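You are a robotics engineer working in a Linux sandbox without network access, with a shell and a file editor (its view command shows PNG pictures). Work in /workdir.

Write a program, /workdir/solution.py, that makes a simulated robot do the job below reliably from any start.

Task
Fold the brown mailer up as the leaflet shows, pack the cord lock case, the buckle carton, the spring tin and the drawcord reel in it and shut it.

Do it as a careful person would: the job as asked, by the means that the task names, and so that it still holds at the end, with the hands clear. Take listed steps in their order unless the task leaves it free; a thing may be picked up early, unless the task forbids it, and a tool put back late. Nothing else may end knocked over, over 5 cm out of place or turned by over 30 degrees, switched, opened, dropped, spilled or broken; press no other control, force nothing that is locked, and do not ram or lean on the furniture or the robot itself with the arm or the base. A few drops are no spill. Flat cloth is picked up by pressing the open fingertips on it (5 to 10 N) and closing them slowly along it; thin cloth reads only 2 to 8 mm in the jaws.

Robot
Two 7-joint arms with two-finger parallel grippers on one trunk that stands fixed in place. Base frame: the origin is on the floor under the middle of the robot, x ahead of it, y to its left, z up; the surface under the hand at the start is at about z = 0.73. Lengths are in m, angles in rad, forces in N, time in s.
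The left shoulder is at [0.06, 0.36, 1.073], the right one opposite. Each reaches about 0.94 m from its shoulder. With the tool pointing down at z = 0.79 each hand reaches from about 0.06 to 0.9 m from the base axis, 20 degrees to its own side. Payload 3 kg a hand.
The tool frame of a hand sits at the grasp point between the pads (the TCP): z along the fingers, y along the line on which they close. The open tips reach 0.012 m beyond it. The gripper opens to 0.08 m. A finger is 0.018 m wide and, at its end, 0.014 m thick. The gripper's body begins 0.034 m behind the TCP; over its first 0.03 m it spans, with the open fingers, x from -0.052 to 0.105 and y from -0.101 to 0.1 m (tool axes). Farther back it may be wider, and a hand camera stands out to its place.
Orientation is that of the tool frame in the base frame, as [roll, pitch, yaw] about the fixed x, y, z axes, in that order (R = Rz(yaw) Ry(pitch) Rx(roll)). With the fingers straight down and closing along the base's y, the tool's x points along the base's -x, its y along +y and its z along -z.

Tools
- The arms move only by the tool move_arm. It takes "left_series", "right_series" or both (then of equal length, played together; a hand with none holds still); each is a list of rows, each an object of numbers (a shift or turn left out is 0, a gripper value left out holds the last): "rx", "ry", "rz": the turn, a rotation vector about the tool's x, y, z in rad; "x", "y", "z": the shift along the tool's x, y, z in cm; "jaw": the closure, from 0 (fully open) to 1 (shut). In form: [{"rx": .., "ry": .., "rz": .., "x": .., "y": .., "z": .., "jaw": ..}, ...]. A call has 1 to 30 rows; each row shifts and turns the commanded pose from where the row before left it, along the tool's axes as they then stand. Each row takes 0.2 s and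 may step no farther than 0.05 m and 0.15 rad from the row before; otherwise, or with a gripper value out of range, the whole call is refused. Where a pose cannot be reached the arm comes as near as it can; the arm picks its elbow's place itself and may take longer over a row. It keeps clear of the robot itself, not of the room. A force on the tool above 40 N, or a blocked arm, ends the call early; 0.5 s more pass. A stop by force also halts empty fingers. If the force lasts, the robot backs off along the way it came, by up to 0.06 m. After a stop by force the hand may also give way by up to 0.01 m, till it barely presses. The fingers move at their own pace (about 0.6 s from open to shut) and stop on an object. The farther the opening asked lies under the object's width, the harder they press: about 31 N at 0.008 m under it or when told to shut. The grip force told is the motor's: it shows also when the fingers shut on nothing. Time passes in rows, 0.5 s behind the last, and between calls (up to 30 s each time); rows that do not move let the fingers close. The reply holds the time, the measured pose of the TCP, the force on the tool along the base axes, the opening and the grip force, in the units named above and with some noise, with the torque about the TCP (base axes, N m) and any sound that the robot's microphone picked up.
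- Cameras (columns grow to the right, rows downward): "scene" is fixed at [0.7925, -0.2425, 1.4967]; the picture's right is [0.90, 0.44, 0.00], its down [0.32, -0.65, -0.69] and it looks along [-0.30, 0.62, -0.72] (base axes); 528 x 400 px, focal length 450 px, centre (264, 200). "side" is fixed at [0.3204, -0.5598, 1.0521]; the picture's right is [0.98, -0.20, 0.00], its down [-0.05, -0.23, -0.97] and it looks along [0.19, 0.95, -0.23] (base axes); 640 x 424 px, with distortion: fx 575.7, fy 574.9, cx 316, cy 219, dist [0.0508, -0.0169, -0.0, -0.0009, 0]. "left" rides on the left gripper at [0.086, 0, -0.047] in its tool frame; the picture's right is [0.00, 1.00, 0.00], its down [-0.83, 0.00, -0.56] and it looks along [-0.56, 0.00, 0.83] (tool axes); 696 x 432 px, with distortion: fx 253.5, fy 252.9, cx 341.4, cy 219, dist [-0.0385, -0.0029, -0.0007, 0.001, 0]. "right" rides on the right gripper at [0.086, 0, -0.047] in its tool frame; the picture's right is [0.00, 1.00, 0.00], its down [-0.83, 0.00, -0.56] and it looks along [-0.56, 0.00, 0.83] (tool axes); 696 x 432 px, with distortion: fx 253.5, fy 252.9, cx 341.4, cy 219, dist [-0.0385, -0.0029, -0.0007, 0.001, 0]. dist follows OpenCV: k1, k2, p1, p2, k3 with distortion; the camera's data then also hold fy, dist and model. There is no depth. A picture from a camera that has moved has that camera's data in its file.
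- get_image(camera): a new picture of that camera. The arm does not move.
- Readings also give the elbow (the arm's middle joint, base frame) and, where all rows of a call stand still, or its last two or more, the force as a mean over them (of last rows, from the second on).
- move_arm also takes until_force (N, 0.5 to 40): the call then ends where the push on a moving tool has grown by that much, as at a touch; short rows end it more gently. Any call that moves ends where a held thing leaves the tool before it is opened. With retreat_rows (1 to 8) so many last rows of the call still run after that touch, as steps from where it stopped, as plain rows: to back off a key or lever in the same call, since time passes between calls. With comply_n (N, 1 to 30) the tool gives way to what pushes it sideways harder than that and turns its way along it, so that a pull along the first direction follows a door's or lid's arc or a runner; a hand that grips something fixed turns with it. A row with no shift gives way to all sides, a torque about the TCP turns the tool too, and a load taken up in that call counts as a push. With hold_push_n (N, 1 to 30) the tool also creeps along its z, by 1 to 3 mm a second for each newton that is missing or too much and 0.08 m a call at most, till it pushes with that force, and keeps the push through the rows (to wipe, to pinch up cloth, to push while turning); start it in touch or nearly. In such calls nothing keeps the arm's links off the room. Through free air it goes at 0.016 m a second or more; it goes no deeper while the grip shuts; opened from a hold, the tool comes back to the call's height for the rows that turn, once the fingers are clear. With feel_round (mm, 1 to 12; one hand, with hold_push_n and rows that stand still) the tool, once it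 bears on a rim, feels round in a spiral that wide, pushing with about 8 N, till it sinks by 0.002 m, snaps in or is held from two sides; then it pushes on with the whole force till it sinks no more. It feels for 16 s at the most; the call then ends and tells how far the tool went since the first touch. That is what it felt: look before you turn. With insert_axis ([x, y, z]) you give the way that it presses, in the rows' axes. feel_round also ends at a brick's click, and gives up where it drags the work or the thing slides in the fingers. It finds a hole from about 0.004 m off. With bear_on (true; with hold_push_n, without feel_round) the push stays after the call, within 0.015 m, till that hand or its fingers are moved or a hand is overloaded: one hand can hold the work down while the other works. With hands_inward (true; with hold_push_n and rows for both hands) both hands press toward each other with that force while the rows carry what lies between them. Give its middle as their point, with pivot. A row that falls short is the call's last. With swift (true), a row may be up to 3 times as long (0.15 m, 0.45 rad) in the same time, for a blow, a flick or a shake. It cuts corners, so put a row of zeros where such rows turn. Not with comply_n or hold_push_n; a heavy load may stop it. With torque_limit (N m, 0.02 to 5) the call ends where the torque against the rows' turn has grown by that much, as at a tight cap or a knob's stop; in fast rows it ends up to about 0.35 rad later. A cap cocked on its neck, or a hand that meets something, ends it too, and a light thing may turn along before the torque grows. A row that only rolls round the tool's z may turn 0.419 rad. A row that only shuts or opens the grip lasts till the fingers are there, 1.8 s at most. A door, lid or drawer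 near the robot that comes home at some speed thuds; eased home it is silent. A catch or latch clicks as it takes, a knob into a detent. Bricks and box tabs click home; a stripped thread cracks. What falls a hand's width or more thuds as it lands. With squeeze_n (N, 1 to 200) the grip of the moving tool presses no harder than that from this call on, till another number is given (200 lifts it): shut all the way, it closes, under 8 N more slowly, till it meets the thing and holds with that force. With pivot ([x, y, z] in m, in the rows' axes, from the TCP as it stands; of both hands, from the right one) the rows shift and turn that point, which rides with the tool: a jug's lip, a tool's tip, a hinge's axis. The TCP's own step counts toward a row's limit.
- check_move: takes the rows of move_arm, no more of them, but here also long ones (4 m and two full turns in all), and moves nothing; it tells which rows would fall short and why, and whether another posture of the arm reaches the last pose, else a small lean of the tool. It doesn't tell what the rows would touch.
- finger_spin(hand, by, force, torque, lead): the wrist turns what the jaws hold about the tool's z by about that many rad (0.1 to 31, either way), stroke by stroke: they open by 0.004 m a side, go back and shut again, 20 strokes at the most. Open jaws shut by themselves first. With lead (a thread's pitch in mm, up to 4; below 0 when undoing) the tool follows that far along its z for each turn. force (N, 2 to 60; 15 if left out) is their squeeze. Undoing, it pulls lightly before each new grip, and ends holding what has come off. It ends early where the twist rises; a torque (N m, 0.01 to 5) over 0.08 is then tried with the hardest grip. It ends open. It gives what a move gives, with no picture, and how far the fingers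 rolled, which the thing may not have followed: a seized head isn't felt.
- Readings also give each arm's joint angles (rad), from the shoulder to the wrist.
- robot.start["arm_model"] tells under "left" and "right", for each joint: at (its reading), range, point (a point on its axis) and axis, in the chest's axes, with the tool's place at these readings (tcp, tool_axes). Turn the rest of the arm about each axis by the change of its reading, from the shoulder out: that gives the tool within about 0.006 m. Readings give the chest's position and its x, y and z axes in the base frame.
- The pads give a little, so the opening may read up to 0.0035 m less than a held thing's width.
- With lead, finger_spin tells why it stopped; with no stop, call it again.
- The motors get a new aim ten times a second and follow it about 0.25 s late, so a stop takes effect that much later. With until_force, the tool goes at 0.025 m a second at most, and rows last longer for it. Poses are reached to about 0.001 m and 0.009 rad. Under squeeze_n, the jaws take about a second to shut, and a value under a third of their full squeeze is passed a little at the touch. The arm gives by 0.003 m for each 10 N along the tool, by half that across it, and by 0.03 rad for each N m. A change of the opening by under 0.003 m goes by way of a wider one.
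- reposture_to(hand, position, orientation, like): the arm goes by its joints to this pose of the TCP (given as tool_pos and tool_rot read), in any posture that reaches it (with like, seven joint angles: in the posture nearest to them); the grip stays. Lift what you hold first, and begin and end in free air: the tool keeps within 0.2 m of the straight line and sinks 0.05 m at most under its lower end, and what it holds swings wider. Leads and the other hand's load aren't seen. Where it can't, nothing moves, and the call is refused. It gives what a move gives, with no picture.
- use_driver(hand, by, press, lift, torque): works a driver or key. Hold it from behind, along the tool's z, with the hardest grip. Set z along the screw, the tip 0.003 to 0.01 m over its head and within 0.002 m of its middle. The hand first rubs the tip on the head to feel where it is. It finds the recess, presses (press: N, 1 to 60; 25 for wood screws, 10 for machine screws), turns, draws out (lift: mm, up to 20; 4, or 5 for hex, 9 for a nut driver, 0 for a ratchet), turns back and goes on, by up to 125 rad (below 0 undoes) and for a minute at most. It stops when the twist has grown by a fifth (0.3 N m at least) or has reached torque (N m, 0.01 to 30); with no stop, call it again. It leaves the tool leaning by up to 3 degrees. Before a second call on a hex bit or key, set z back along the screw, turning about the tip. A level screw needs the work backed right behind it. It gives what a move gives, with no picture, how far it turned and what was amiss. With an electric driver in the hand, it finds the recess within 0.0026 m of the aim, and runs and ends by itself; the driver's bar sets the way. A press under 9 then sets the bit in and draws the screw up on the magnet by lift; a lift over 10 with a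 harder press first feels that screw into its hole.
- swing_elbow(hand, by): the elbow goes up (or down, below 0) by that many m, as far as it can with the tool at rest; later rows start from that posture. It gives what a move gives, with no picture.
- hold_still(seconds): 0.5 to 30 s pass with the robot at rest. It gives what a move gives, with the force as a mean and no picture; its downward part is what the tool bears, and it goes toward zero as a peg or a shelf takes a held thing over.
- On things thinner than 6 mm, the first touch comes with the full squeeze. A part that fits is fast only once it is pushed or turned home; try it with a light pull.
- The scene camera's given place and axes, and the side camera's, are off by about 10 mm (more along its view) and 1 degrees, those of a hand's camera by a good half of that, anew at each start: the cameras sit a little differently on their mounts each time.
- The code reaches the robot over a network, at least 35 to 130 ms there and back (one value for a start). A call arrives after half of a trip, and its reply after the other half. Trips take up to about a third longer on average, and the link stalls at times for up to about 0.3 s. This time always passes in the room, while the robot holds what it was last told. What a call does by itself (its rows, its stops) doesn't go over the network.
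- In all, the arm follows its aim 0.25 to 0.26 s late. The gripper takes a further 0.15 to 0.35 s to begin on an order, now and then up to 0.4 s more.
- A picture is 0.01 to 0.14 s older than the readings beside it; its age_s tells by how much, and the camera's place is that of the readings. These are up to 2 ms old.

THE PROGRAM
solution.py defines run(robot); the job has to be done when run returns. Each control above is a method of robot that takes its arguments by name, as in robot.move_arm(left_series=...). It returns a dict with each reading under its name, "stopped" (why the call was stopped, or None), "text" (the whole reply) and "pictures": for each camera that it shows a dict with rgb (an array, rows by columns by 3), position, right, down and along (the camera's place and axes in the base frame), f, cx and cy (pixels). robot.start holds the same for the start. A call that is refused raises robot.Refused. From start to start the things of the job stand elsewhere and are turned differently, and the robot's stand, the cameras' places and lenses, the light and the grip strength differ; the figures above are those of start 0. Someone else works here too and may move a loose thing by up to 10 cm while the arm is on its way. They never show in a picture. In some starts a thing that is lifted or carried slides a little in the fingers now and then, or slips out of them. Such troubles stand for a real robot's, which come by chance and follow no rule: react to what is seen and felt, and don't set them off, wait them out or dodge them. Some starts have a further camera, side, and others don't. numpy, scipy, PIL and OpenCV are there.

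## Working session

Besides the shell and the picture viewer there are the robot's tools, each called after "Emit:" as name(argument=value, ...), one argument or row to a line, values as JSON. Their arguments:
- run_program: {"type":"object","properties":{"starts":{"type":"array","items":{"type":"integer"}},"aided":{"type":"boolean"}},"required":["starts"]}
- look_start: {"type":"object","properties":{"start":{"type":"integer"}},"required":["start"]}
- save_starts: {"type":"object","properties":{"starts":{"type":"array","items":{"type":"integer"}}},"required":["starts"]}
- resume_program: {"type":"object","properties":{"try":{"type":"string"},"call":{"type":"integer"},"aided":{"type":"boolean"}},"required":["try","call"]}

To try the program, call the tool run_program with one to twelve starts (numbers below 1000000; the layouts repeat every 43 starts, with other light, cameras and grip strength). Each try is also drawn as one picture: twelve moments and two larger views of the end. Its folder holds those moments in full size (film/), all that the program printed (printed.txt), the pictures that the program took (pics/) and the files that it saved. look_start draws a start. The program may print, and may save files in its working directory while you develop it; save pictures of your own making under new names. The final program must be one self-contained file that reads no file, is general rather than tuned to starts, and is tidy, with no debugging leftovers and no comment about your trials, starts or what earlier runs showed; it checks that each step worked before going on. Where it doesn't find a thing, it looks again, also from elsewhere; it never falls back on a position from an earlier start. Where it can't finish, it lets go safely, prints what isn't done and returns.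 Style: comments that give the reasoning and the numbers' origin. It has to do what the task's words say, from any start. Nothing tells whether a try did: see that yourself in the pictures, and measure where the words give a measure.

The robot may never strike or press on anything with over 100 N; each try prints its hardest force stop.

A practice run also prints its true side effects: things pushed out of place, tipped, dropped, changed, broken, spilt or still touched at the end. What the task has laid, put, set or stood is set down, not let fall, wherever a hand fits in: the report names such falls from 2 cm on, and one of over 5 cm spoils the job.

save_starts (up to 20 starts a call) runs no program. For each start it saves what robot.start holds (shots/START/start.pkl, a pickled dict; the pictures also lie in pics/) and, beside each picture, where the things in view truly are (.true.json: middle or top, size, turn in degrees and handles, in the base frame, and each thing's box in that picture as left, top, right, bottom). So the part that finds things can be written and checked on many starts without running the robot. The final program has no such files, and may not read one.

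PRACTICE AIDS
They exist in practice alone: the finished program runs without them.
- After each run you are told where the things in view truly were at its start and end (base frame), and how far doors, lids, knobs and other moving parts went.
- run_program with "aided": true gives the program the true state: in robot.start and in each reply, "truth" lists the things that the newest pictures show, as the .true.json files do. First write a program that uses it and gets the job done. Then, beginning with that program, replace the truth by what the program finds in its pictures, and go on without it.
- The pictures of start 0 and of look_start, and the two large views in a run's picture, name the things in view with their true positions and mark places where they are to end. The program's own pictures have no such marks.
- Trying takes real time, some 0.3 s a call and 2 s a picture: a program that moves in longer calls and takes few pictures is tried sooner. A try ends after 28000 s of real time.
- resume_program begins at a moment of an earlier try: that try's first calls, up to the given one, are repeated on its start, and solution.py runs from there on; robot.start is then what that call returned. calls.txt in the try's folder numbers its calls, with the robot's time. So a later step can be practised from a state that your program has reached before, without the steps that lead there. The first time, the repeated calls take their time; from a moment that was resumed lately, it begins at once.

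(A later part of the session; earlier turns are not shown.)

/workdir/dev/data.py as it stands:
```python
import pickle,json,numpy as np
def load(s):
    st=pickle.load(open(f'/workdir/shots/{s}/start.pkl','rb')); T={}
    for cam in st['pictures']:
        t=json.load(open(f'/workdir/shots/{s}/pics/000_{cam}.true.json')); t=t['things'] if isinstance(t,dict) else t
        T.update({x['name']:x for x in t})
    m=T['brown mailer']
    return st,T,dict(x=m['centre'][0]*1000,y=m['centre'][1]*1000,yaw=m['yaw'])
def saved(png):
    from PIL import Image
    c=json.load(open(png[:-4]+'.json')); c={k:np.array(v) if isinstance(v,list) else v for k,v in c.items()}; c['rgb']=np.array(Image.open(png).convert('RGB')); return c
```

View /tmp/m0.png

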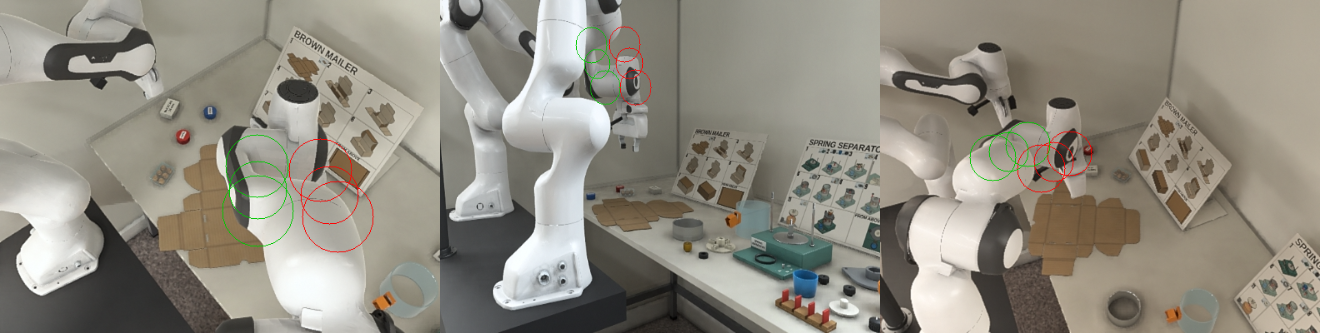

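```bash
cd /workdir; grep -H "leant on" runs/0[7-9]*/dbg.txt | cut -c6-110; cat dev/mock2.py | cut -c1-220
```

```text
072_start108/dbg.txt:[37] NOTE ['the left forearm leant on something, up to 23 N']
072_start108/dbg.txt:[38] NOTE ['the left forearm leant on something, up to 13 N']
074_start121/dbg.txt:[332] NOTE ['the left forearm leant on something, up to 34 N']
074_start121/dbg.txt:[333] NOTE ['the left wrist leant on something, up to 28 N']
074_start121/dbg.txt:[334] NOTE ['the left wrist leant on something, up to 9 N']
075_start113/dbg.txt:[50] NOTE ['the left forearm leant on something, up to 50 N', 'hardest press of base
075_start113/dbg.txt:[51] NOTE ['the left forearm leant on something, up to 21 N', 'hardest press of base
075_start113/dbg.txt:[52] NOTE ['the left forearm leant on something, up to 7 N', 'hardest press of base,
075_start134/dbg.txt:[46] NOTE ['the right forearm leant on something, up to 75 N']
075_start134/dbg.txt:[47] NOTE ['the right forearm leant on something, up to 6 N']
"""kinematics-only check of src/ over the layouts: mock2.py [-v] starts..."""
import sys,glob,time,os
os.environ['OMP_NUM_THREADS']=os.environ['OPENBLAS_NUM_THREADS']='1'
from data import *
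exec(compile(''.join(open(f).read() for f in sorted(glob.glob('/workdir/'+os.environ.get('SRC','src')+'/[a-z]_*.py'))),'/workdir/solution.py','exec'))
cv2.setNumThreads(1)
np.set_printoptions(precision=1,suppress=True,linewidth=200)
VERB='-v' in sys.argv
class Mock:
    class Refused(Exception): pass
    def __init__(s,n):
        s.st,s.T,s.m=load(n); st=s.st; s.arm={h:Arm(st['arm_model'][h],st['chest position'],st['chest axes']) for h in OTHER}
        s.q={h:np.array([st[h+'_joint angles']]) for h in OTHER}; s.w={h:.08 for h in OTHER}; s.t=0; s.cmd={h:[x[0] for x in s.arm[h].forward(s.q[h])[:2]] for h in OTHER}
        s.start=dict(st,**s.reply()); s.reset(); s.bot=None
    def reset(s): s.near={}; s.g=s.c=999; s.cost=0; s.slack=9; s.jump=0; s.swung=0; s.ring=(999,)
    def reply(s):
        r=dict(stopped=None,text='click click',clock=s.t)
        for h,a in s.arm.items():
            p,R,_,_=a.forward(s.q[h]); r.update({h+'_tool_pos':p[0]/1000,h+'_tool_rot':Rotation.from_matrix(R[0]).as_euler('xyz'),h+'_ft_force':[0,0,30*(getattr(s,'step',0)<16)],h+'_width':s.w[h],h+'_joint angles':s.q[h]
        return r
    def check(s):
        B={h:s.arm[h].balls(s.q[h]) for h in OTHER}; g=gap(B['left'],B['right'])[0]; c=min(s.bot.room.clearance(some(b,0,-3))[0] for b in B.values())
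        if os.environ.get('SL') and getattr(s,'step',0)==int(os.environ['SL']):
            for h,a in s.arm.items():
                sl=np.minimum(s.q[h]-a.low,a.high-s.q[h])[0]; f=sys._getframe(1)
                while f.f_code.co_name in('go','grip','shift','together','move_arm','reposture_to','approach'): f=f.f_back
                if sl.min()<.03: print('   slack',h,sl.argmin(),f.f_code.co_name,f.f_back.f_code.co_name,f.f_lineno,s.q[h][0])
        s.g=min(s.g,g); s.c=min(s.c,c); s.slack=min(s.slack,*[np.minimum(s.q[h]-a.low,a.high-s.q[h]).min() for h,a in s.arm.items()])
        b=B['right']; d=b[0][0]-vec(s.bot.room.edge+175,s.bot.room.wall-815,TABLE+40); d=np.hypot(np.maximum(0,np.hypot(d[:,0],d[:,1])-50),np.maximum(0,d[:,2]))-b[1]; d[-2:]=999
        if d.min()<s.ring[0]:
            f=sys._getframe(1)
            while f.f_code.co_name in('go','grip','shift','rise','together','move_arm','reposture_to','swing','approach'): f=f.f_back
            s.ring=(round(d.min()),int(d.argmin())-17,f.f_code.co_name)
        if os.environ.get('LOW') and s.bot.place:
            f=sys._getframe(1)
            while f.f_code.co_name in('go','grip','shift','rise','together','move_arm','reposture_to','swing','approach','pinch'): f=f.f_back
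            for h in OTHER:
                p,R,_,_=s.arm[h].forward(s.q[h]); p=p[0]; R=R[0]; w=s.w[h]*500
                P=np.array([(x,sd*(w+y),z) for x in(-9,9) for sd in(-1,1) for y,z in((0,12),(13.5,12),(17,-10),(25,-30))])@R.T+p; r_=np.zeros(len(P))
                P=np.vstack([P,HAND[:-3,:3]@R.T+p]); r_=np.r_[r_,HAND[:-3,3]]; k=P[:,2]-r_<TABLE+(25 if os.environ['LOW']=='1' else 45)
                pl=s.bot.first_place if s.step<5 else s.bot.place
                for q_,rr in zip(P[k],r_[k]):
                    d=q_[:2]-(pl['x'],pl['y'])
                    if (d[1]+rr>150 if os.environ['LOW']=='1' else d[1]-rr<-215): s.low.setdefault((s.step,f.f_code.co_name,h[0],int(rr)),[]).append(d)
        if VERB and min(g,c)<12:
            f=sys._getframe(1)
            while f.f_code.co_name in('go','grip','shift','rise','together','move_arm','reposture_to','swing','approach'): f=f.f_back
            key=(f.f_code.co_name,f.f_lineno,'arm' if g<c else 'room'); b=B['left']; wl=s.bot.room.wall-b[0][0,:,1]-b[1]
            D=np.linalg.norm(B['left'][0][0][:,None]-B['right'][0][0],axis=2)-b[1][:,None]-b[1]
            if min(g,c)<s.near.get(key,(12,))[0]: s.near[key]=(round(min(g,c)),tuple(map(int,np.unravel_index(D.argmin(),D.shape))) if g<c else ('wall',int(wl.argmin()),round(wl.min())),s.q['left'][0],s.q['right'][0])
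    def move_arm(s,left_series=None,right_series=None,**kw):
        S={h:x for h,x in(('left',left_series),('right',right_series)) if x}
        for i in range(max(map(len,S.values()))):
            for h,x in S.items():
                row=x[i]; p,R=s.cmd[h]; d=np.array([row.get(c,0) for c in'xyz'])*10; rv=[row.get('r'+c,0) for c in'xyz']
                assert np.linalg.norm(d)<=50 and np.linalg.norm(rv)<=.15
                s.cmd[h]=p+R@d,R@Rotation.from_rotvec(rv).as_matrix(); q,_=s.arm[h].solve(s.q[h],*s.cmd[h],10); s.jump=max(s.jump,np.abs(q-s.q[h]).max()); s.q[h]=q
                if 'jaw' in row: s.w[h]=.08*(1-row['jaw'])
            s.t+=.2; s.check()
        s.t+=.6; return s.reply()
    def reposture_to(s,hand,position,orientation,like):
        s.cmd[hand]=np.array(position)*1000,Rotation.from_euler('xyz',orientation).as_matrix(); q0=s.q[hand]; q1,_=s.arm[hand].solve(np.array([like]),*s.cmd[hand],10)
        for u in np.linspace(0,1,12): s.q[hand]=q0+(q1-q0)*u; s.check()
        s.t+=3; s.cost=max(s.cost,s.bot.lastcost); return s.reply()
    def swing_elbow(s,hand,by):
        a=s.arm[hand]; s.swung+=1; h=lambda q:a.forward(q)[2][0,3,2]; h0=h(s.q[hand])
        for _ in range(60):
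            c=[a.solve(s.q[hand]+d*vec(.02,0,-.02,0,0,0,0),*s.cmd[hand],10)[0] for d in(1,-1)]; q=max(c,key=h)
            if h(q)<=h(s.q[hand]) or h(q)>h0+by*1000: break
            s.q[hand]=q
        return s.reply()
    def hold_still(s,seconds): s.t+=seconds; return s.reply()
_Bot=Bot
class Bot(_Bot):
    def plan(s,*a): r=super().plan(*a); s.lastcost=r[1]; return r
    def swing(s,hand,way,leave_room=None):
        if VERB:
            s.rise(hand); others=s.balls(OTHER[hand]); q,c=_Bot.plan(s,hand,way,others,leave_room)
            if c>9 and q is not None:
                a=s.arm[hand]; b=a.balls(q); f=sys._getframe(1)
                while f.f_code.co_name in('approach','pinch'): f=f.f_back
                D=np.linalg.norm(b[0][:,:,None]-others[0][0],axis=3)-b[1][:,None]-others[1]; sl=np.minimum(q-a.low,a.high-q)
                print('      swing',f.f_code.co_name,hand,f'{c:.0f} n{len(q)} slack {sl.min():.2f}@',*np.unravel_index(sl.argmin(),sl.shape),f'q6 {np.abs(q[:,5]).min():.2f} jump {np.abs(np.diff(q,axis=0)).max():.2f} own 
        super().swing(hand,way,leave_room)
    def shot(s,hand,picture=None): return super().shot(hand,s.robot.st['pictures'][hand]) if s.robot.t==0 else s.first[hand]
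    def look(s,hands,doubt=None):
        for h in hands: s.set_frame(h,s.state)
    def spot(s,name,shots,area):
        if name not in s.items: t=s.robot.T[name]; s.items[name]=dict(x=t['centre'][0]*1000,y=t['centre'][1]*1000,yaw=0 if is_round(name) else t['yaw'])
        return True
    def width(s,hand):
        f=sys._getframe(1); return f.f_locals['grasp'][1] if 'grasp' in f.f_locals else 9.4 if f.f_code.co_name=='seat_wall' else super().width(hand)
still_pinched=fallen_in=lambda *a:None
_shift=shift_item
def shift_item(bot,name,swept): bot.shifts+=name[0]; return _shift(bot,name,swept)
if os.environ.get('X'): exec(open(os.environ['X']).read())
for n in [int(a) for a in sys.argv[1:] if a!='-v']:
    r=Mock(n); bot=r.bot=Bot(r); bot.first={h:bot.shot(h) for h in OTHER}; bot.shifts=''; r.low={}
    find_blank=lambda shots:r.m; fine_fit=lambda *a:(r.m,1); o=''; t0=time.time()
    for i,(name,step) in enumerate(STEPS[:int(os.environ.get('LAST',99))+1]):
        (i==8 and bot.expect({'left outer wall':30})); r.reset(); r.step=i; t=r.t; c=time.time()
        if os.environ.get('FROM') and i==int(os.environ['FROM'].split(':')[1]):
            import pickle; m=pickle.load(open(f"/workdir/runs/{os.environ['FROM'].split(':')[0]}/log.pkl",'rb'))['marks'][i]; bot.room.__dict__=m['room']
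            for k in('state','items','place','first_place','high'): setattr(bot,k,m[k])
            print(bot.state)
        if os.environ.get('CURL') and i in(7,8): bot.expect(wall_angles('right' if i==7 else 'left',42,52,62))
        if os.environ.get('CURL') and i==16: bot.expect({'lid':55,'back':88})
        try: step(bot)
        except Trouble as e:
            o+=f' !!{i} {e}'
            if VERB: print(bot.items,bot.room.wall,bot.room.edge); import traceback; print([(f.name,f.lineno) for f in traceback.extract_tb(e.__traceback__)],r.q)
            break
        for k,v in r.near.items(): print('     ',k,v)
        if VERB: print(i,name,f'sim {r.t-t:.0f} cpu {time.time()-c:.1f} cost {r.cost:.1f} gap {r.g:.0f} room {r.c:.0f} slack {r.slack:.2f} jump {r.jump:.2f}')
        bad=(f'c{r.cost:.0f}'*int(r.cost>10)+f'g{r.g:.0f}'*int(r.g<12)+f'r{r.c:.0f}'*int(r.c<5 and i>0)+f's{r.slack:.2f}'*int(r.slack<.03)+f'j{r.jump:.1f}'*int(r.jump>.6)+f'E{r.swung}'*int(r.swung>0)+f'RING{r.ring}'*int(
        if bad: o+=f' {i}:{bad}'
    bot.place=bot.place or ROOM; bot.first_place=bot.first_place or ROOM; print(n,f"X{bot.first_place['x']:.0f}/{bot.place['x']:.0f} Y{bot.place['y']:.0f} sim {r.t:.0f} cpu {time.time()-t0:.0f} [{bot.shifts}]",getattr(bo
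    for k,v in r.low.items():
        if k[1] not in('pick','shift_item','put_in'): v=np.array(v); print('    ',k,v.min(0).round(),v.max(0).round())
```

```bash
cd /workdir; ls; ls src dev; diff -rq src bak/src_094; cmp solution.py bak/solution_095.py; wc src/*; cat src/d_arm.py
```

```text
__pycache__
bak
dev
pics
runs
shots
solution.py
src
start0
dev:
all.sh
allm.sh
best.pkl
build.sh
c1.py
c2.py
c3.py
c4.py
costmap.py
data.py
e1.py
e2.py
e3.py
e4.py
e5.py
e6.py
e7.py
e8.py
e9.py
ed.py
edge.py
edge2.py
ends.py
exp_ik.py
g1.py
g2.py
geo.py
ikfit.py
inbox.py
it.sh
k263.py
k263b.py
kin.py
lay.py
leaf.pkl
leaf1.py
leaf2.py
leaf3.py
lib0.py
lib1.py
lib2.py
lib3.py
lib4.py
lm.py
m1.txt
m2.txt
mc.py
mc1.py
mc2.py
mk.sh
mk3.sh
mk4.sh
mk43.py
mkinj.py
mock.py
mock2.py
mock2_old.py
mock3.py
mont.py
o1.py
ov.sh
p.sh
p1.py
p2.py
p3.py
pair.py
paths.py
rect.py
relook.py
respot.py
rooms.pkl
rowsof.py
s.sh
st.py
surv.py
t1.py
t2.py
t3.py
t32.py
t4.py
t5.py
t6.py
t7.py
tail.py
top.py
v1.py
v2.py
v3.py
v4.py
v5.py
v6.py
v7.py
w1.py
w2.py
w3.py
w4.py
x_c2.py
x_c3.py
x_c4.py
x_curl0.py
x_curl1.py
x_drag.py
x_inj.py
x_inj2.py
x_inj3.py
x_inj3b.py
x_m18.py
x_mir.py
x_mock.py
x_stray.py

src:
a_geo.py
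b_see.py
c_find.py
d_arm.py
e_bot.py
f_items.py
g_fold.py
h_run.py
   182    994   6779 src/a_geo.py
   190   1266  10022 src/b_see.py
   161   1320   9008 src/c_find.py
   405   2764  21766 src/d_arm.py
   217   1323  10494 src/e_bot.py
   327   2112  15199 src/f_items.py
   776   5173  37720 src/g_fold.py
    45    187   1744 src/h_run.py
  2303  15139 112732 total


# ---------------------------------------------------------------- the arms

OTHER = {'left': 'right', 'right': 'left'}
SIDE = {'left': -1, 'right': 1}  # the side of the mailer that each hand works on
TIP = 12.2  # the fingertips reach this far beyond the TCP; they are 18 wide and 13.5 thick

# The hand as balls in the tool frame (x, y, z, radius): body, camera, wrist and, last, three for the fingers.
HAND = np.array([(0, y, z, r) for y in (-78, -40, 0, 40, 78) for z, r in ((-54, 26), (-78, 31))]
                + [(94, 0, -59, 22), (60, 0, -78, 12), (-40, 0, -60, 22), (0, -68, -122, 30), (0, 90, -100, 20)]
                + [(0, 0, -125, 48), (0, 0, -170, 50), (0, 0, -215, 55), (0, 0, -250, 50)]
                + [(0, 0, -8, 22), (0, -45, -12, 22), (0, 45, -12, 22)], float)
# The balls on the arm: three on its column, two on its shoulder, then upper arm, elbow, forearm and wrist.
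LINK_RADII = vec(85, 72, 72, 72, 72, 70, 70, 85, 80, 65, 60, 50, 55, 55, 45, 45, 60)
UPPER_ARM, WRIST, FLANGE, FINGERS = 5, 12, 17, -3  # where these parts begin among an arm's balls


def hand_balls(p, R):
    return p[:, None] + HAND[:, :3] @ R.transpose(0, 2, 1), HAND[:, 3]


def some(balls, first, end):
    return balls[0][:, first:end], balls[1][first:end]


def damped_step(Jt, error):
    return (Jt @ np.linalg.solve(Jt.transpose(0, 2, 1) @ Jt + 4e-4 * np.eye(6), error[:, :, None]))[:, :, 0]


class Arm:
    """One arm's kinematics in the base frame, for many postures (rows of joint angles) at once."""

    def __init__(self, model, chest, chest_axes):
        C = np.array(chest_axes).T
        self.zero = np.array(model['at'])
        self.low, self.high = np.array(model['range']).T
        self.points, self.tcp = ((np.array(model[key]) @ C.T + chest) * 1000 for key in ('point', 'tcp'))
        self.axes = np.array([unit(C @ axis) for axis in model['axis']])
        self.tool = Rotation.from_matrix(C @ np.array(model['tool_axes']).T).as_matrix()
        self.skew = np.array([np.cross(np.eye(3), axis) for axis in self.axes])

    def forward(self, q):
        """The tool's position and axes, and each joint's point and axis."""
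        angles = (q - self.zero)[:, :, None, None]
        turns = np.eye(3) + np.sin(angles) * self.skew + (1 - np.cos(angles)) * (self.skew @ self.skew)
        R, t, points, directions = np.broadcast_to(np.eye(3), (len(q), 3, 3)), np.zeros((len(q), 3)), [], []
        for i in range(7):
            points.append(R @ self.points[i] + t)
            directions.append(R @ self.axes[i])
            R = R @ turns[:, i]
            t = points[-1] - R @ self.points[i]
        return R @ self.tcp + t, R @ self.tool, np.stack(points, 1), np.stack(directions, 1)

    def solve(self, q, p, R, rounds=4):
        """Damped least squares toward the pose; returns the postures and how far each stays off (mm)."""
        for k in range(rounds + 1):
            at, turned, points, directions = self.forward(q)
            error = np.hstack([(p - at) / 1000, Rotation.from_matrix(R @ turned.transpose(0, 2, 1)).as_rotvec()])
            if k == rounds or np.abs(error).max() < 2e-4:
                break
            Jt = np.concatenate([np.cross(directions, (at[:, None] - points) / 1000), directions], 2)
            change = damped_step(Jt, error)
            # A joint at the end of its range is left out, so that the others make up for it.
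            stuck = np.where(change > 0, q >= self.high, q <= self.low)
            if stuck.any():
                change = damped_step(Jt * ~stuck[:, :, None], error)
            q = np.clip(q + change / np.maximum(1, 2 * np.abs(change).max(1, keepdims=True)), self.low, self.high)
        return q, 1000 * np.linalg.norm(error[:, :3], axis=1) + 100 * np.linalg.norm(error[:, 3:], axis=1)

    def postures(self, p, R):
        """Different postures that reach the pose, from seeds with the elbow swung round and the wrist turned."""
        x, y, _ = p - self.points[0]
        bearing = np.arctan2(y, x) * self.axes[0][2]
        seeds = [[bearing + swing, 0.3, -0.8 * swing, 2.0, 0, 0.8, wrist]
                 for swing in np.arange(-1.6, 1.7, 0.4) for wrist in (-2.9, -0.8, 1.3)]
        q, error = self.solve(np.clip(seeds, self.low, self.high), p, R, 25)
        kept = []
        for posture in q[error < 0.5]:
            if all(np.abs(posture - other).max() > 0.15 for other in kept):
                kept.append(posture)
        return np.array(kept).reshape(-1, 7)

    def balls(self, q):
        """The arm's links, from the shoulder on, and the hand."""
        p, R, points, directions = self.forward(q.reshape(-1, 7))
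        shoulder, elbow, wrist = points[:, 1], points[:, 3], points[:, 5]
        forearm = directions[:, 4] * np.sign(np.sum(directions[:, 4] * (wrist - elbow), 1))[:, None]
        links = [shoulder - below * Z for below in (290, 200, 110)] + [shoulder + s * directions[:, 1] for s in (-65, 65)]
        links += [(shoulder + points[:, 2]) / 2, points[:, 2], elbow + 45 * directions[:, 3], elbow - 45 * directions[:, 3],
                  wrist - 280 * forearm, wrist - 200 * forearm, wrist - 170 * forearm - 55 * directions[:, 5]]
        links += [wrist - back * forearm + aside * directions[:, 5] for back in (0, 100) for aside in (-55, 55)] + [wrist]
        centres, radii = hand_balls(p, R)
        return np.concatenate([np.stack(links, 1), centres], 1), np.r_[LINK_RADII, radii]

    def own_clearance(self, balls):
        """The least distance from the trunk, of the links from the table and of the hand from the shoulder."""
        centres, radii = balls
        trunk = np.hypot(centres[:, :, 0] + 30, centres[:, :, 1]) - 40 - radii
        table = centres[:, :, 2] - TABLE - 20 - radii
        shoulder = np.linalg.norm(centres - vec(*self.points[0, :2], 1000), axis=2) - 90 - radii
        return np.hstack([trunk[:, UPPER_ARM:], table[:, UPPER_ARM:FLANGE], shoulder[:, WRIST:]]).min(1)


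UNREACHABLE = 150  # the cost of a way that no posture can follow


def passed(start, goal):
    """The postures that a swing passes, for each row of starts and goals."""
    return start[:, None] + (goal - start)[:, None] * np.linspace(0.06, 0.94, 19)[:, None]


class Hands:
    """Moves the hands along waypoints, which are given in each hand's own frame of work."""

    def __init__(self, robot):
        self.robot, self.reply = robot, robot.start
        start = robot.start
        self.arm = {hand: Arm(start['arm_model'][hand], start['chest position'], start['chest axes']) for hand in OTHER}
        # Rows are steps from the commanded pose, so that pose is kept track of.
        self.aim = {hand: self.measured(hand) for hand in OTHER}
        self.came_from = dict(self.aim)  # where the last swing ended: a way out if the hand is held up
        self.frame = {hand: (np.eye(3), TABLE * Z) for hand in OTHER}
        self.room = None
        self.high = 200  # the height at which the hands travel
        self.gripped_at = dict.fromkeys(OTHER, np.inf)  # the height at which the jaws last gripped
        self.clicks = 0
        self.shunned = {hand: [] for hand in OTHER}  # postures in which the arm was held up

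    # ---- readings

    def measured(self, hand):
        return (np.array(self.reply[hand + '_tool_pos']) * 1000,
                Rotation.from_euler('xyz', self.reply[hand + '_tool_rot']).as_matrix())

    def joints(self, hand):
        return np.array([self.reply[hand + '_joint angles']])

    def balls(self, hand):
        return self.arm[hand].balls(self.joints(hand))

    def width(self, hand):
        return self.reply[hand + '_width'] * 1000

    def force(self, hand):
        return self.frame[hand][0].T @ self.reply[hand + '_ft_force']

    def to_base(self, hand, waypoint):
        R, t = self.frame[hand]
        return t + R @ waypoint[0], R @ waypoint[1]

    def to_frame(self, hand, pose):
        R, t = self.frame[hand]
        return R.T @ (pose[0] - t), R.T @ pose[1]

    def pose(self, hand):
        return self.to_frame(hand, self.aim[hand])

    def short(self, hand):
        """How far the hand is held back from its commanded place."""
        return self.to_frame(hand, self.measured(hand))[0] - self.pose(hand)[0]

    def set_frame(self, hand, place):
        self.frame[hand] = rot(Z, place['yaw']), vec(place['x'], place['y'], TABLE)

    # ---- straight moves

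    def rows(self, ways, step, turn):
        """For each row: the number of the waypoint it leads to, each hand's row, and where the hands then are."""
        rows, at = [], {hand: self.aim[hand] for hand in ways}
        for number, waypoints in enumerate(zip(*ways.values())):
            goals = [self.to_base(hand, waypoint) for hand, waypoint in zip(ways, waypoints)]
            count = max(len(between(at[hand], goal, step, turn)) for hand, goal in zip(ways, goals))
            for poses in zip(*[between(at[hand], goal, step, turn, count) for hand, goal in zip(ways, goals)]):
                row = {}
                for hand, waypoint, pose in zip(ways, waypoints, poses):
                    (p, R), at[hand] = at[hand], pose
                    values = np.r_[R.T @ (pose[0] - p) / 10, Rotation.from_matrix(R.T @ pose[1]).as_rotvec()]
                    row[hand] = dict(zip(('x', 'y', 'z', 'rx', 'ry', 'rz'), values.tolist()))
                    if len(waypoint) > 2 and waypoint[2] is not None:
                        row[hand]['jaw'] = float(np.clip(1 - waypoint[2] / 80, 0, 1))
                rows.append((number, row, dict(at)))
        return rows

    def together(self, ways, step=45, turn=0.145, again=2, **options):
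        """Moves each given hand along its way, at most step mm and turn rad to a row."""
        rows = self.rows(ways, step, turn)
        while rows:
            count = 30
            if 'left' in ways and self.room:
                count = self.keep_elbow_off_wall([at['left'] for _, _, at in rows[:count]])
            part, rows = rows[:count], rows[count:]
            self.reply = self.robot.move_arm(**{hand + '_series': [row[hand] for _, row, _ in part] for hand in ways},
                                             **options)
            self.clicks += self.reply['text'].count('click')
            self.aim.update(part[-1][2])
            if self.reply['stopped']:
                return self.after_stop(ways, part, step, turn, again, options)
        for hand in ways:
            if np.linalg.norm(self.short(hand)) > 17:
                self.take_aim(ways)
                self.shun([hand])
                raise Trouble(f'the {hand} hand fell short')

    def keep_elbow_off_wall(self, poses):
        """The elbow drifts as the hand moves. Where it would meet the wall, it is first swung up and away.

        Returns how many of the poses the hand may go through before the elbow is checked again.
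        """
        turns = Rotation.from_matrix([a[1].T @ b[1] for a, b in zip([self.aim['left']] + poses, poses)]).magnitude()
        for _ in range(6):
            q = self.joints('left')
            for pose in poses:
                q = np.vstack([q, self.arm['left'].solve(q[-1:], *pose)[0]])
            clearance = self.room.clearance(some(self.arm['left'].balls(q), UPPER_ARM, WRIST))
            margin = clearance[1:] - min(3, clearance[0] - 1)
            # With the wrist straight it may go another way than foreseen, by 150 mm for each rad that the hand turns.
            sure = margin > 150 * np.cumsum(turns * (np.abs(q[1:, 5]) < 0.25))
            if margin.min() > 0 and sure[0]:
                return np.cumprod(sure).sum()
            self.reply = self.robot.swing_elbow(hand='left', by=0.012)
        self.shun(['left'])
        raise Trouble('the left elbow would meet the wall')

    def shun(self, hands):
        for hand in hands:
            self.shunned[hand].append(self.joints(hand))

    def take_aim(self, hands):
        self.aim.update({hand: self.measured(hand) for hand in hands})

    def after_stop(self, ways, part, step, turn, again, options):
        """A stop sets the commanded poses to where the hands are. A jolt passes, so the move is taken up again."""
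        why, meant = self.reply['stopped'], dict(self.aim)
        self.take_aim(OTHER)
        if 'blocked' in why:
            self.shun(ways)
        # Card that gives way in the jaws is reported as having left them.
        gave_way = 'left the tool' in why and all(self.width(hand) > 1.5 for hand in OTHER if f'{hand} hand' in why)
        if not (again > 0 and 'force' in why or again > -4 and gave_way):
            raise Trouble(why)
        row = re.search(r'row (\d+)', why)
        number = min(part[:int(row[1])] if row else part,
                     key=lambda row: sum(np.linalg.norm(row[2][hand][0] - self.aim[hand][0]) for hand in ways))[0]
        for hand in set(OTHER) - set(ways):
            if np.linalg.norm(meant[hand][0] - self.aim[hand][0]) > 3:
                self.go(hand, [self.to_frame(hand, meant[hand])], step=4, again=again - 1)
        self.together({hand: way[number:] for hand, way in ways.items()}, step, turn, again - 1, **options)

    def go(self, hand, way, **options):
        self.together({hand: way}, **options)

    def grip(self, hand, opening, squeeze=200):
        self.go(hand, [(*self.pose(hand), opening)], squeeze_n=squeeze)
        self.gripped_at[hand] = self.pose(hand)[0][2]

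    def shift(self, hand, *shifts, **options):
        p, R = self.pose(hand)
        self.go(hand, [(p + shift, R) for shift in np.cumsum(shifts, axis=0)], **options)

    def press(self, hand, newtons):
        """Sinks till the hand bears on the work with about this force; the arm gives by 1 mm for each 3 N or so."""
        for _ in range(4):
            missing = newtons - self.force(hand)[2]
            depth = min(5, missing / 3.3, 12 - self.short(hand)[2])
            if depth < 1:
                return
            self.shift(hand, -depth * Z, 0 * Z, step=2)

    def rise(self, hand):
        """Straight up, and upright once it is clear: leaning, the wrist might come too near the shoulder."""
        p, R = self.pose(hand)
        if p[2] < self.high - 1:
            way = [(vec(p[0], p[1], min(p[2] + 45, self.high)), R), self.over((p, R))]
            try:
                self.go(hand, way)
            except Trouble:
                self.go(hand, way[1:] if self.give_way(OTHER[hand]) else [self.to_frame(hand, self.came_from[hand])])

    def give_way(self, hand):
        """If the hand is aloft and near the other arm, it moves off by 100 mm; tells whether it did."""
        (ours, radii), (theirs, sizes) = self.balls(hand), self.balls(OTHER[hand])
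        apart = ours[0, WRIST:, None] - theirs[0]
        gaps = np.linalg.norm(apart, axis=2) - radii[WRIST:, None] - sizes
        if gaps.min() > 60 or self.pose(hand)[0][2] < self.high - 20:
            return False
        away = unit(apart.reshape(-1, 3)[gaps.argmin()] * vec(1, 1, 0))
        self.shift(hand, self.frame[hand][0].T @ (100 * away))
        return True

    def wait(self, seconds):
        self.reply = self.robot.hold_still(seconds=seconds)

    # ---- choosing postures
    # Straight moves keep the posture that they begin in, so each way begins with a swing to the
    # posture that follows it best: clear of the joints' limits, the room and the other arm.

    def over(self, waypoint):
        return vec(*waypoint[0][:2], max(self.high, waypoint[0][2])), upright(waypoint[1])

    def crowding(self, hand, q, others):
        """The cost of coming near anything, for each series of postures."""
        balls = self.arm[hand].balls(q)
        cost = np.maximum(0, 20 - self.arm[hand].own_clearance(balls)) ** 2 / 60
        if self.room:
            # The robot keeps clear of itself, but not of the room.
            clearance = self.room.clearance(some(balls, UPPER_ARM, FINGERS))
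            cost += np.maximum(0, 25 - clearance) ** 2 / 60 + UNREACHABLE * (clearance < -5)
        if others:
            # It stops at a gap of 5 mm or less between these balls.
            apart = gap(balls, others)
            cost += np.maximum(0, 40 - apart) ** 2 / 200 + 1.5 * np.maximum(0, 14 - apart)
        return cost.reshape(len(q), -1).max(1)

    def plan(self, hand, way, others=None, leave_room=None):
        """The best series of postures for the way, beginning and ending above it, and its cost.

        others: balls to keep clear of all the way; leave_room: balls that the other arm sweeps afterward.
        """
        arm, at = self.arm[hand], self.to_base(hand, self.over(way[0]))
        series = [arm.postures(*at)]
        if not len(series[0]):
            return None, np.inf
        cost = np.zeros(len(series[0]))
        ends = []
        for waypoint in [*way, backed_off(way[-1]), self.over(backed_off(way[-1]))]:
            for at in between(at, self.to_base(hand, waypoint), 60, 0.25):
                q, error = arm.solve(series[-1], *at)
                cost = np.maximum(cost, np.where(error > 1, 30 * error, 0))
                series.append(q)
            ends.append(len(series) - 1)
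        q, now = np.stack(series, 1), self.joints(hand)
        slack = np.minimum(q - arm.low, arm.high - q).min(1)
        cost += 200 * (np.maximum(0, 0.25 - slack) ** 2).sum(1)
        # A joint that jumps tells of a singular pose; the arm itself tends to keep its third joint near 0.
        cost += 20 * np.maximum(0, np.abs(np.diff(q, axis=1)).max((1, 2)) - 0.45) + 2 * np.abs(q[:, :, 2]).mean(1)
        # With the wrist straight, the elbow has to swing to turn the hand, and it is hard to tell how far.
        cost += 20 * np.maximum(0, 0.3 - np.abs(q[:, :, 5]).min(1))
        cost += 10 * sum(np.abs(q - bad).max(2).min(1) < 0.3 for bad in self.shunned[hand])
        # A crowded swing to the start counts for little, since a detour can be taken.
        cost += 0.2 * np.abs(q[:, 0] - now).max(1) + np.minimum(4, self.swing_cost(hand, now, q[:, 0], others)[0])
        cost += self.crowding(hand, q, others)
        if leave_room:
            cost += self.crowding(hand, q[:, ends[-3], None], leave_room)
        return q[np.argmin(cost)], cost.min()

    def swing_cost(self, hand, start, goal, others):
        """For each row of starts and goals: the swing's cost, and the tool's least height on the way."""
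        arm, q = self.arm[hand], passed(start, goal)
        p = arm.forward(q.reshape(-1, 7))[0].reshape(len(q), -1, 3) - TABLE * Z
        cost, lowest = self.crowding(hand, q, others), p[:, :, 2].min(1)
        if self.room:
            # Rather than let the tool sink by 50 mm or stray by 200, the robot takes a way of its own, some
            # 100 mm off this one. The postures looked at leave out the ends, and so show 3/4 of either.
            sinks = lowest < p[:, [0, -1], 2].min(1) - 37
            strays = np.linalg.norm(p[:, p.shape[1] // 2] - p[:, [0, -1]].mean(1), axis=1) > 150
            clearance = self.room.clearance(some(arm.balls(q), UPPER_ARM, FINGERS)).reshape(len(q), -1).min(1)
            cost += (sinks | strays) * np.maximum(0, 100 - clearance) / 5
        return cost, lowest

    def detour(self, hand, goal, others):
        """The postures to swing through: the goal, and before it one raised or turned aside if that gives more room."""
        def best_of(vias):
            vias = np.clip(np.vstack(vias), arm.low + 0.1, arm.high - 0.1)
            costs, lowest = zip(self.swing_cost(hand, now, vias, others), self.swing_cost(hand, vias, goal, others))
            costs = 1 + np.hypot(*costs) + np.maximum(0, self.high - 30 - np.minimum(*lowest))
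            return vias[np.argmin(costs)], costs.min()

        arm, now, goal = self.arm[hand], self.joints(hand), goal[None]
        direct = self.swing_cost(hand, now, goal, others)[0][0]
        if direct < 1.5:
            return goal
        aside = [now + share * (goal - now) + vec(turn, -lift, 0, bend, 0, 0, 0) for share in (0, 0.5, 1)
                 for turn in (-0.7, 0, 0.7) for lift in (-0.4, 0, 0.4, 0.8) for bend in (-0.5, 0, 0.4)]
        # Where only the elbow swings round, the tool sinks halfway; there it may just be lifted.
        halfway = passed(now, goal)[0, 5:14:2]
        p, R = arm.forward(halfway)[:2]
        via, cost = best_of(aside + [arm.solve(halfway, p + vec(50, 0, lift), R, 8)[0] for lift in (100, 160, 220, 280)])
        for size in (0.3, 0.3, 0.3, 0.15, 0.15, 0.15):
            if cost > 1.5:
                via, cost = best_of([via, via + size * np.eye(7), via - size * np.eye(7)])
        if min(direct, cost) > UNREACHABLE:
            raise Trouble(f'the {hand} arm has no room to swing')
        return goal if direct < cost else np.vstack([via, goal])

    def swing(self, hand, way, leave_room=None):
        """Brings the hand above the way's start."""
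        self.rise(hand)
        others = self.balls(OTHER[hand])
        series, cost = self.plan(hand, way, others, leave_room)
        if cost > UNREACHABLE:
            raise OutOfReach(f'the {hand} arm cannot reach')
        postures = self.detour(hand, series[0], others)
        for q, p, R in zip(postures, *self.arm[hand].forward(postures)[:2]):
            self.reply = self.robot.reposture_to(hand=hand, position=(p / 1000).tolist(), like=q.tolist(),
                                                 orientation=Rotation.from_matrix(R).as_euler('xyz').tolist())
            self.aim[hand] = self.came_from[hand] = p, R
            if self.reply['stopped']:
                self.take_aim(OTHER)
                raise Trouble(self.reply['stopped'])

    def sweep(self, hand, way):
        """The balls that the arm would sweep along the way."""
        q, _ = self.plan(hand, way)
        return None if q is None else self.arm[hand].balls(q)
```

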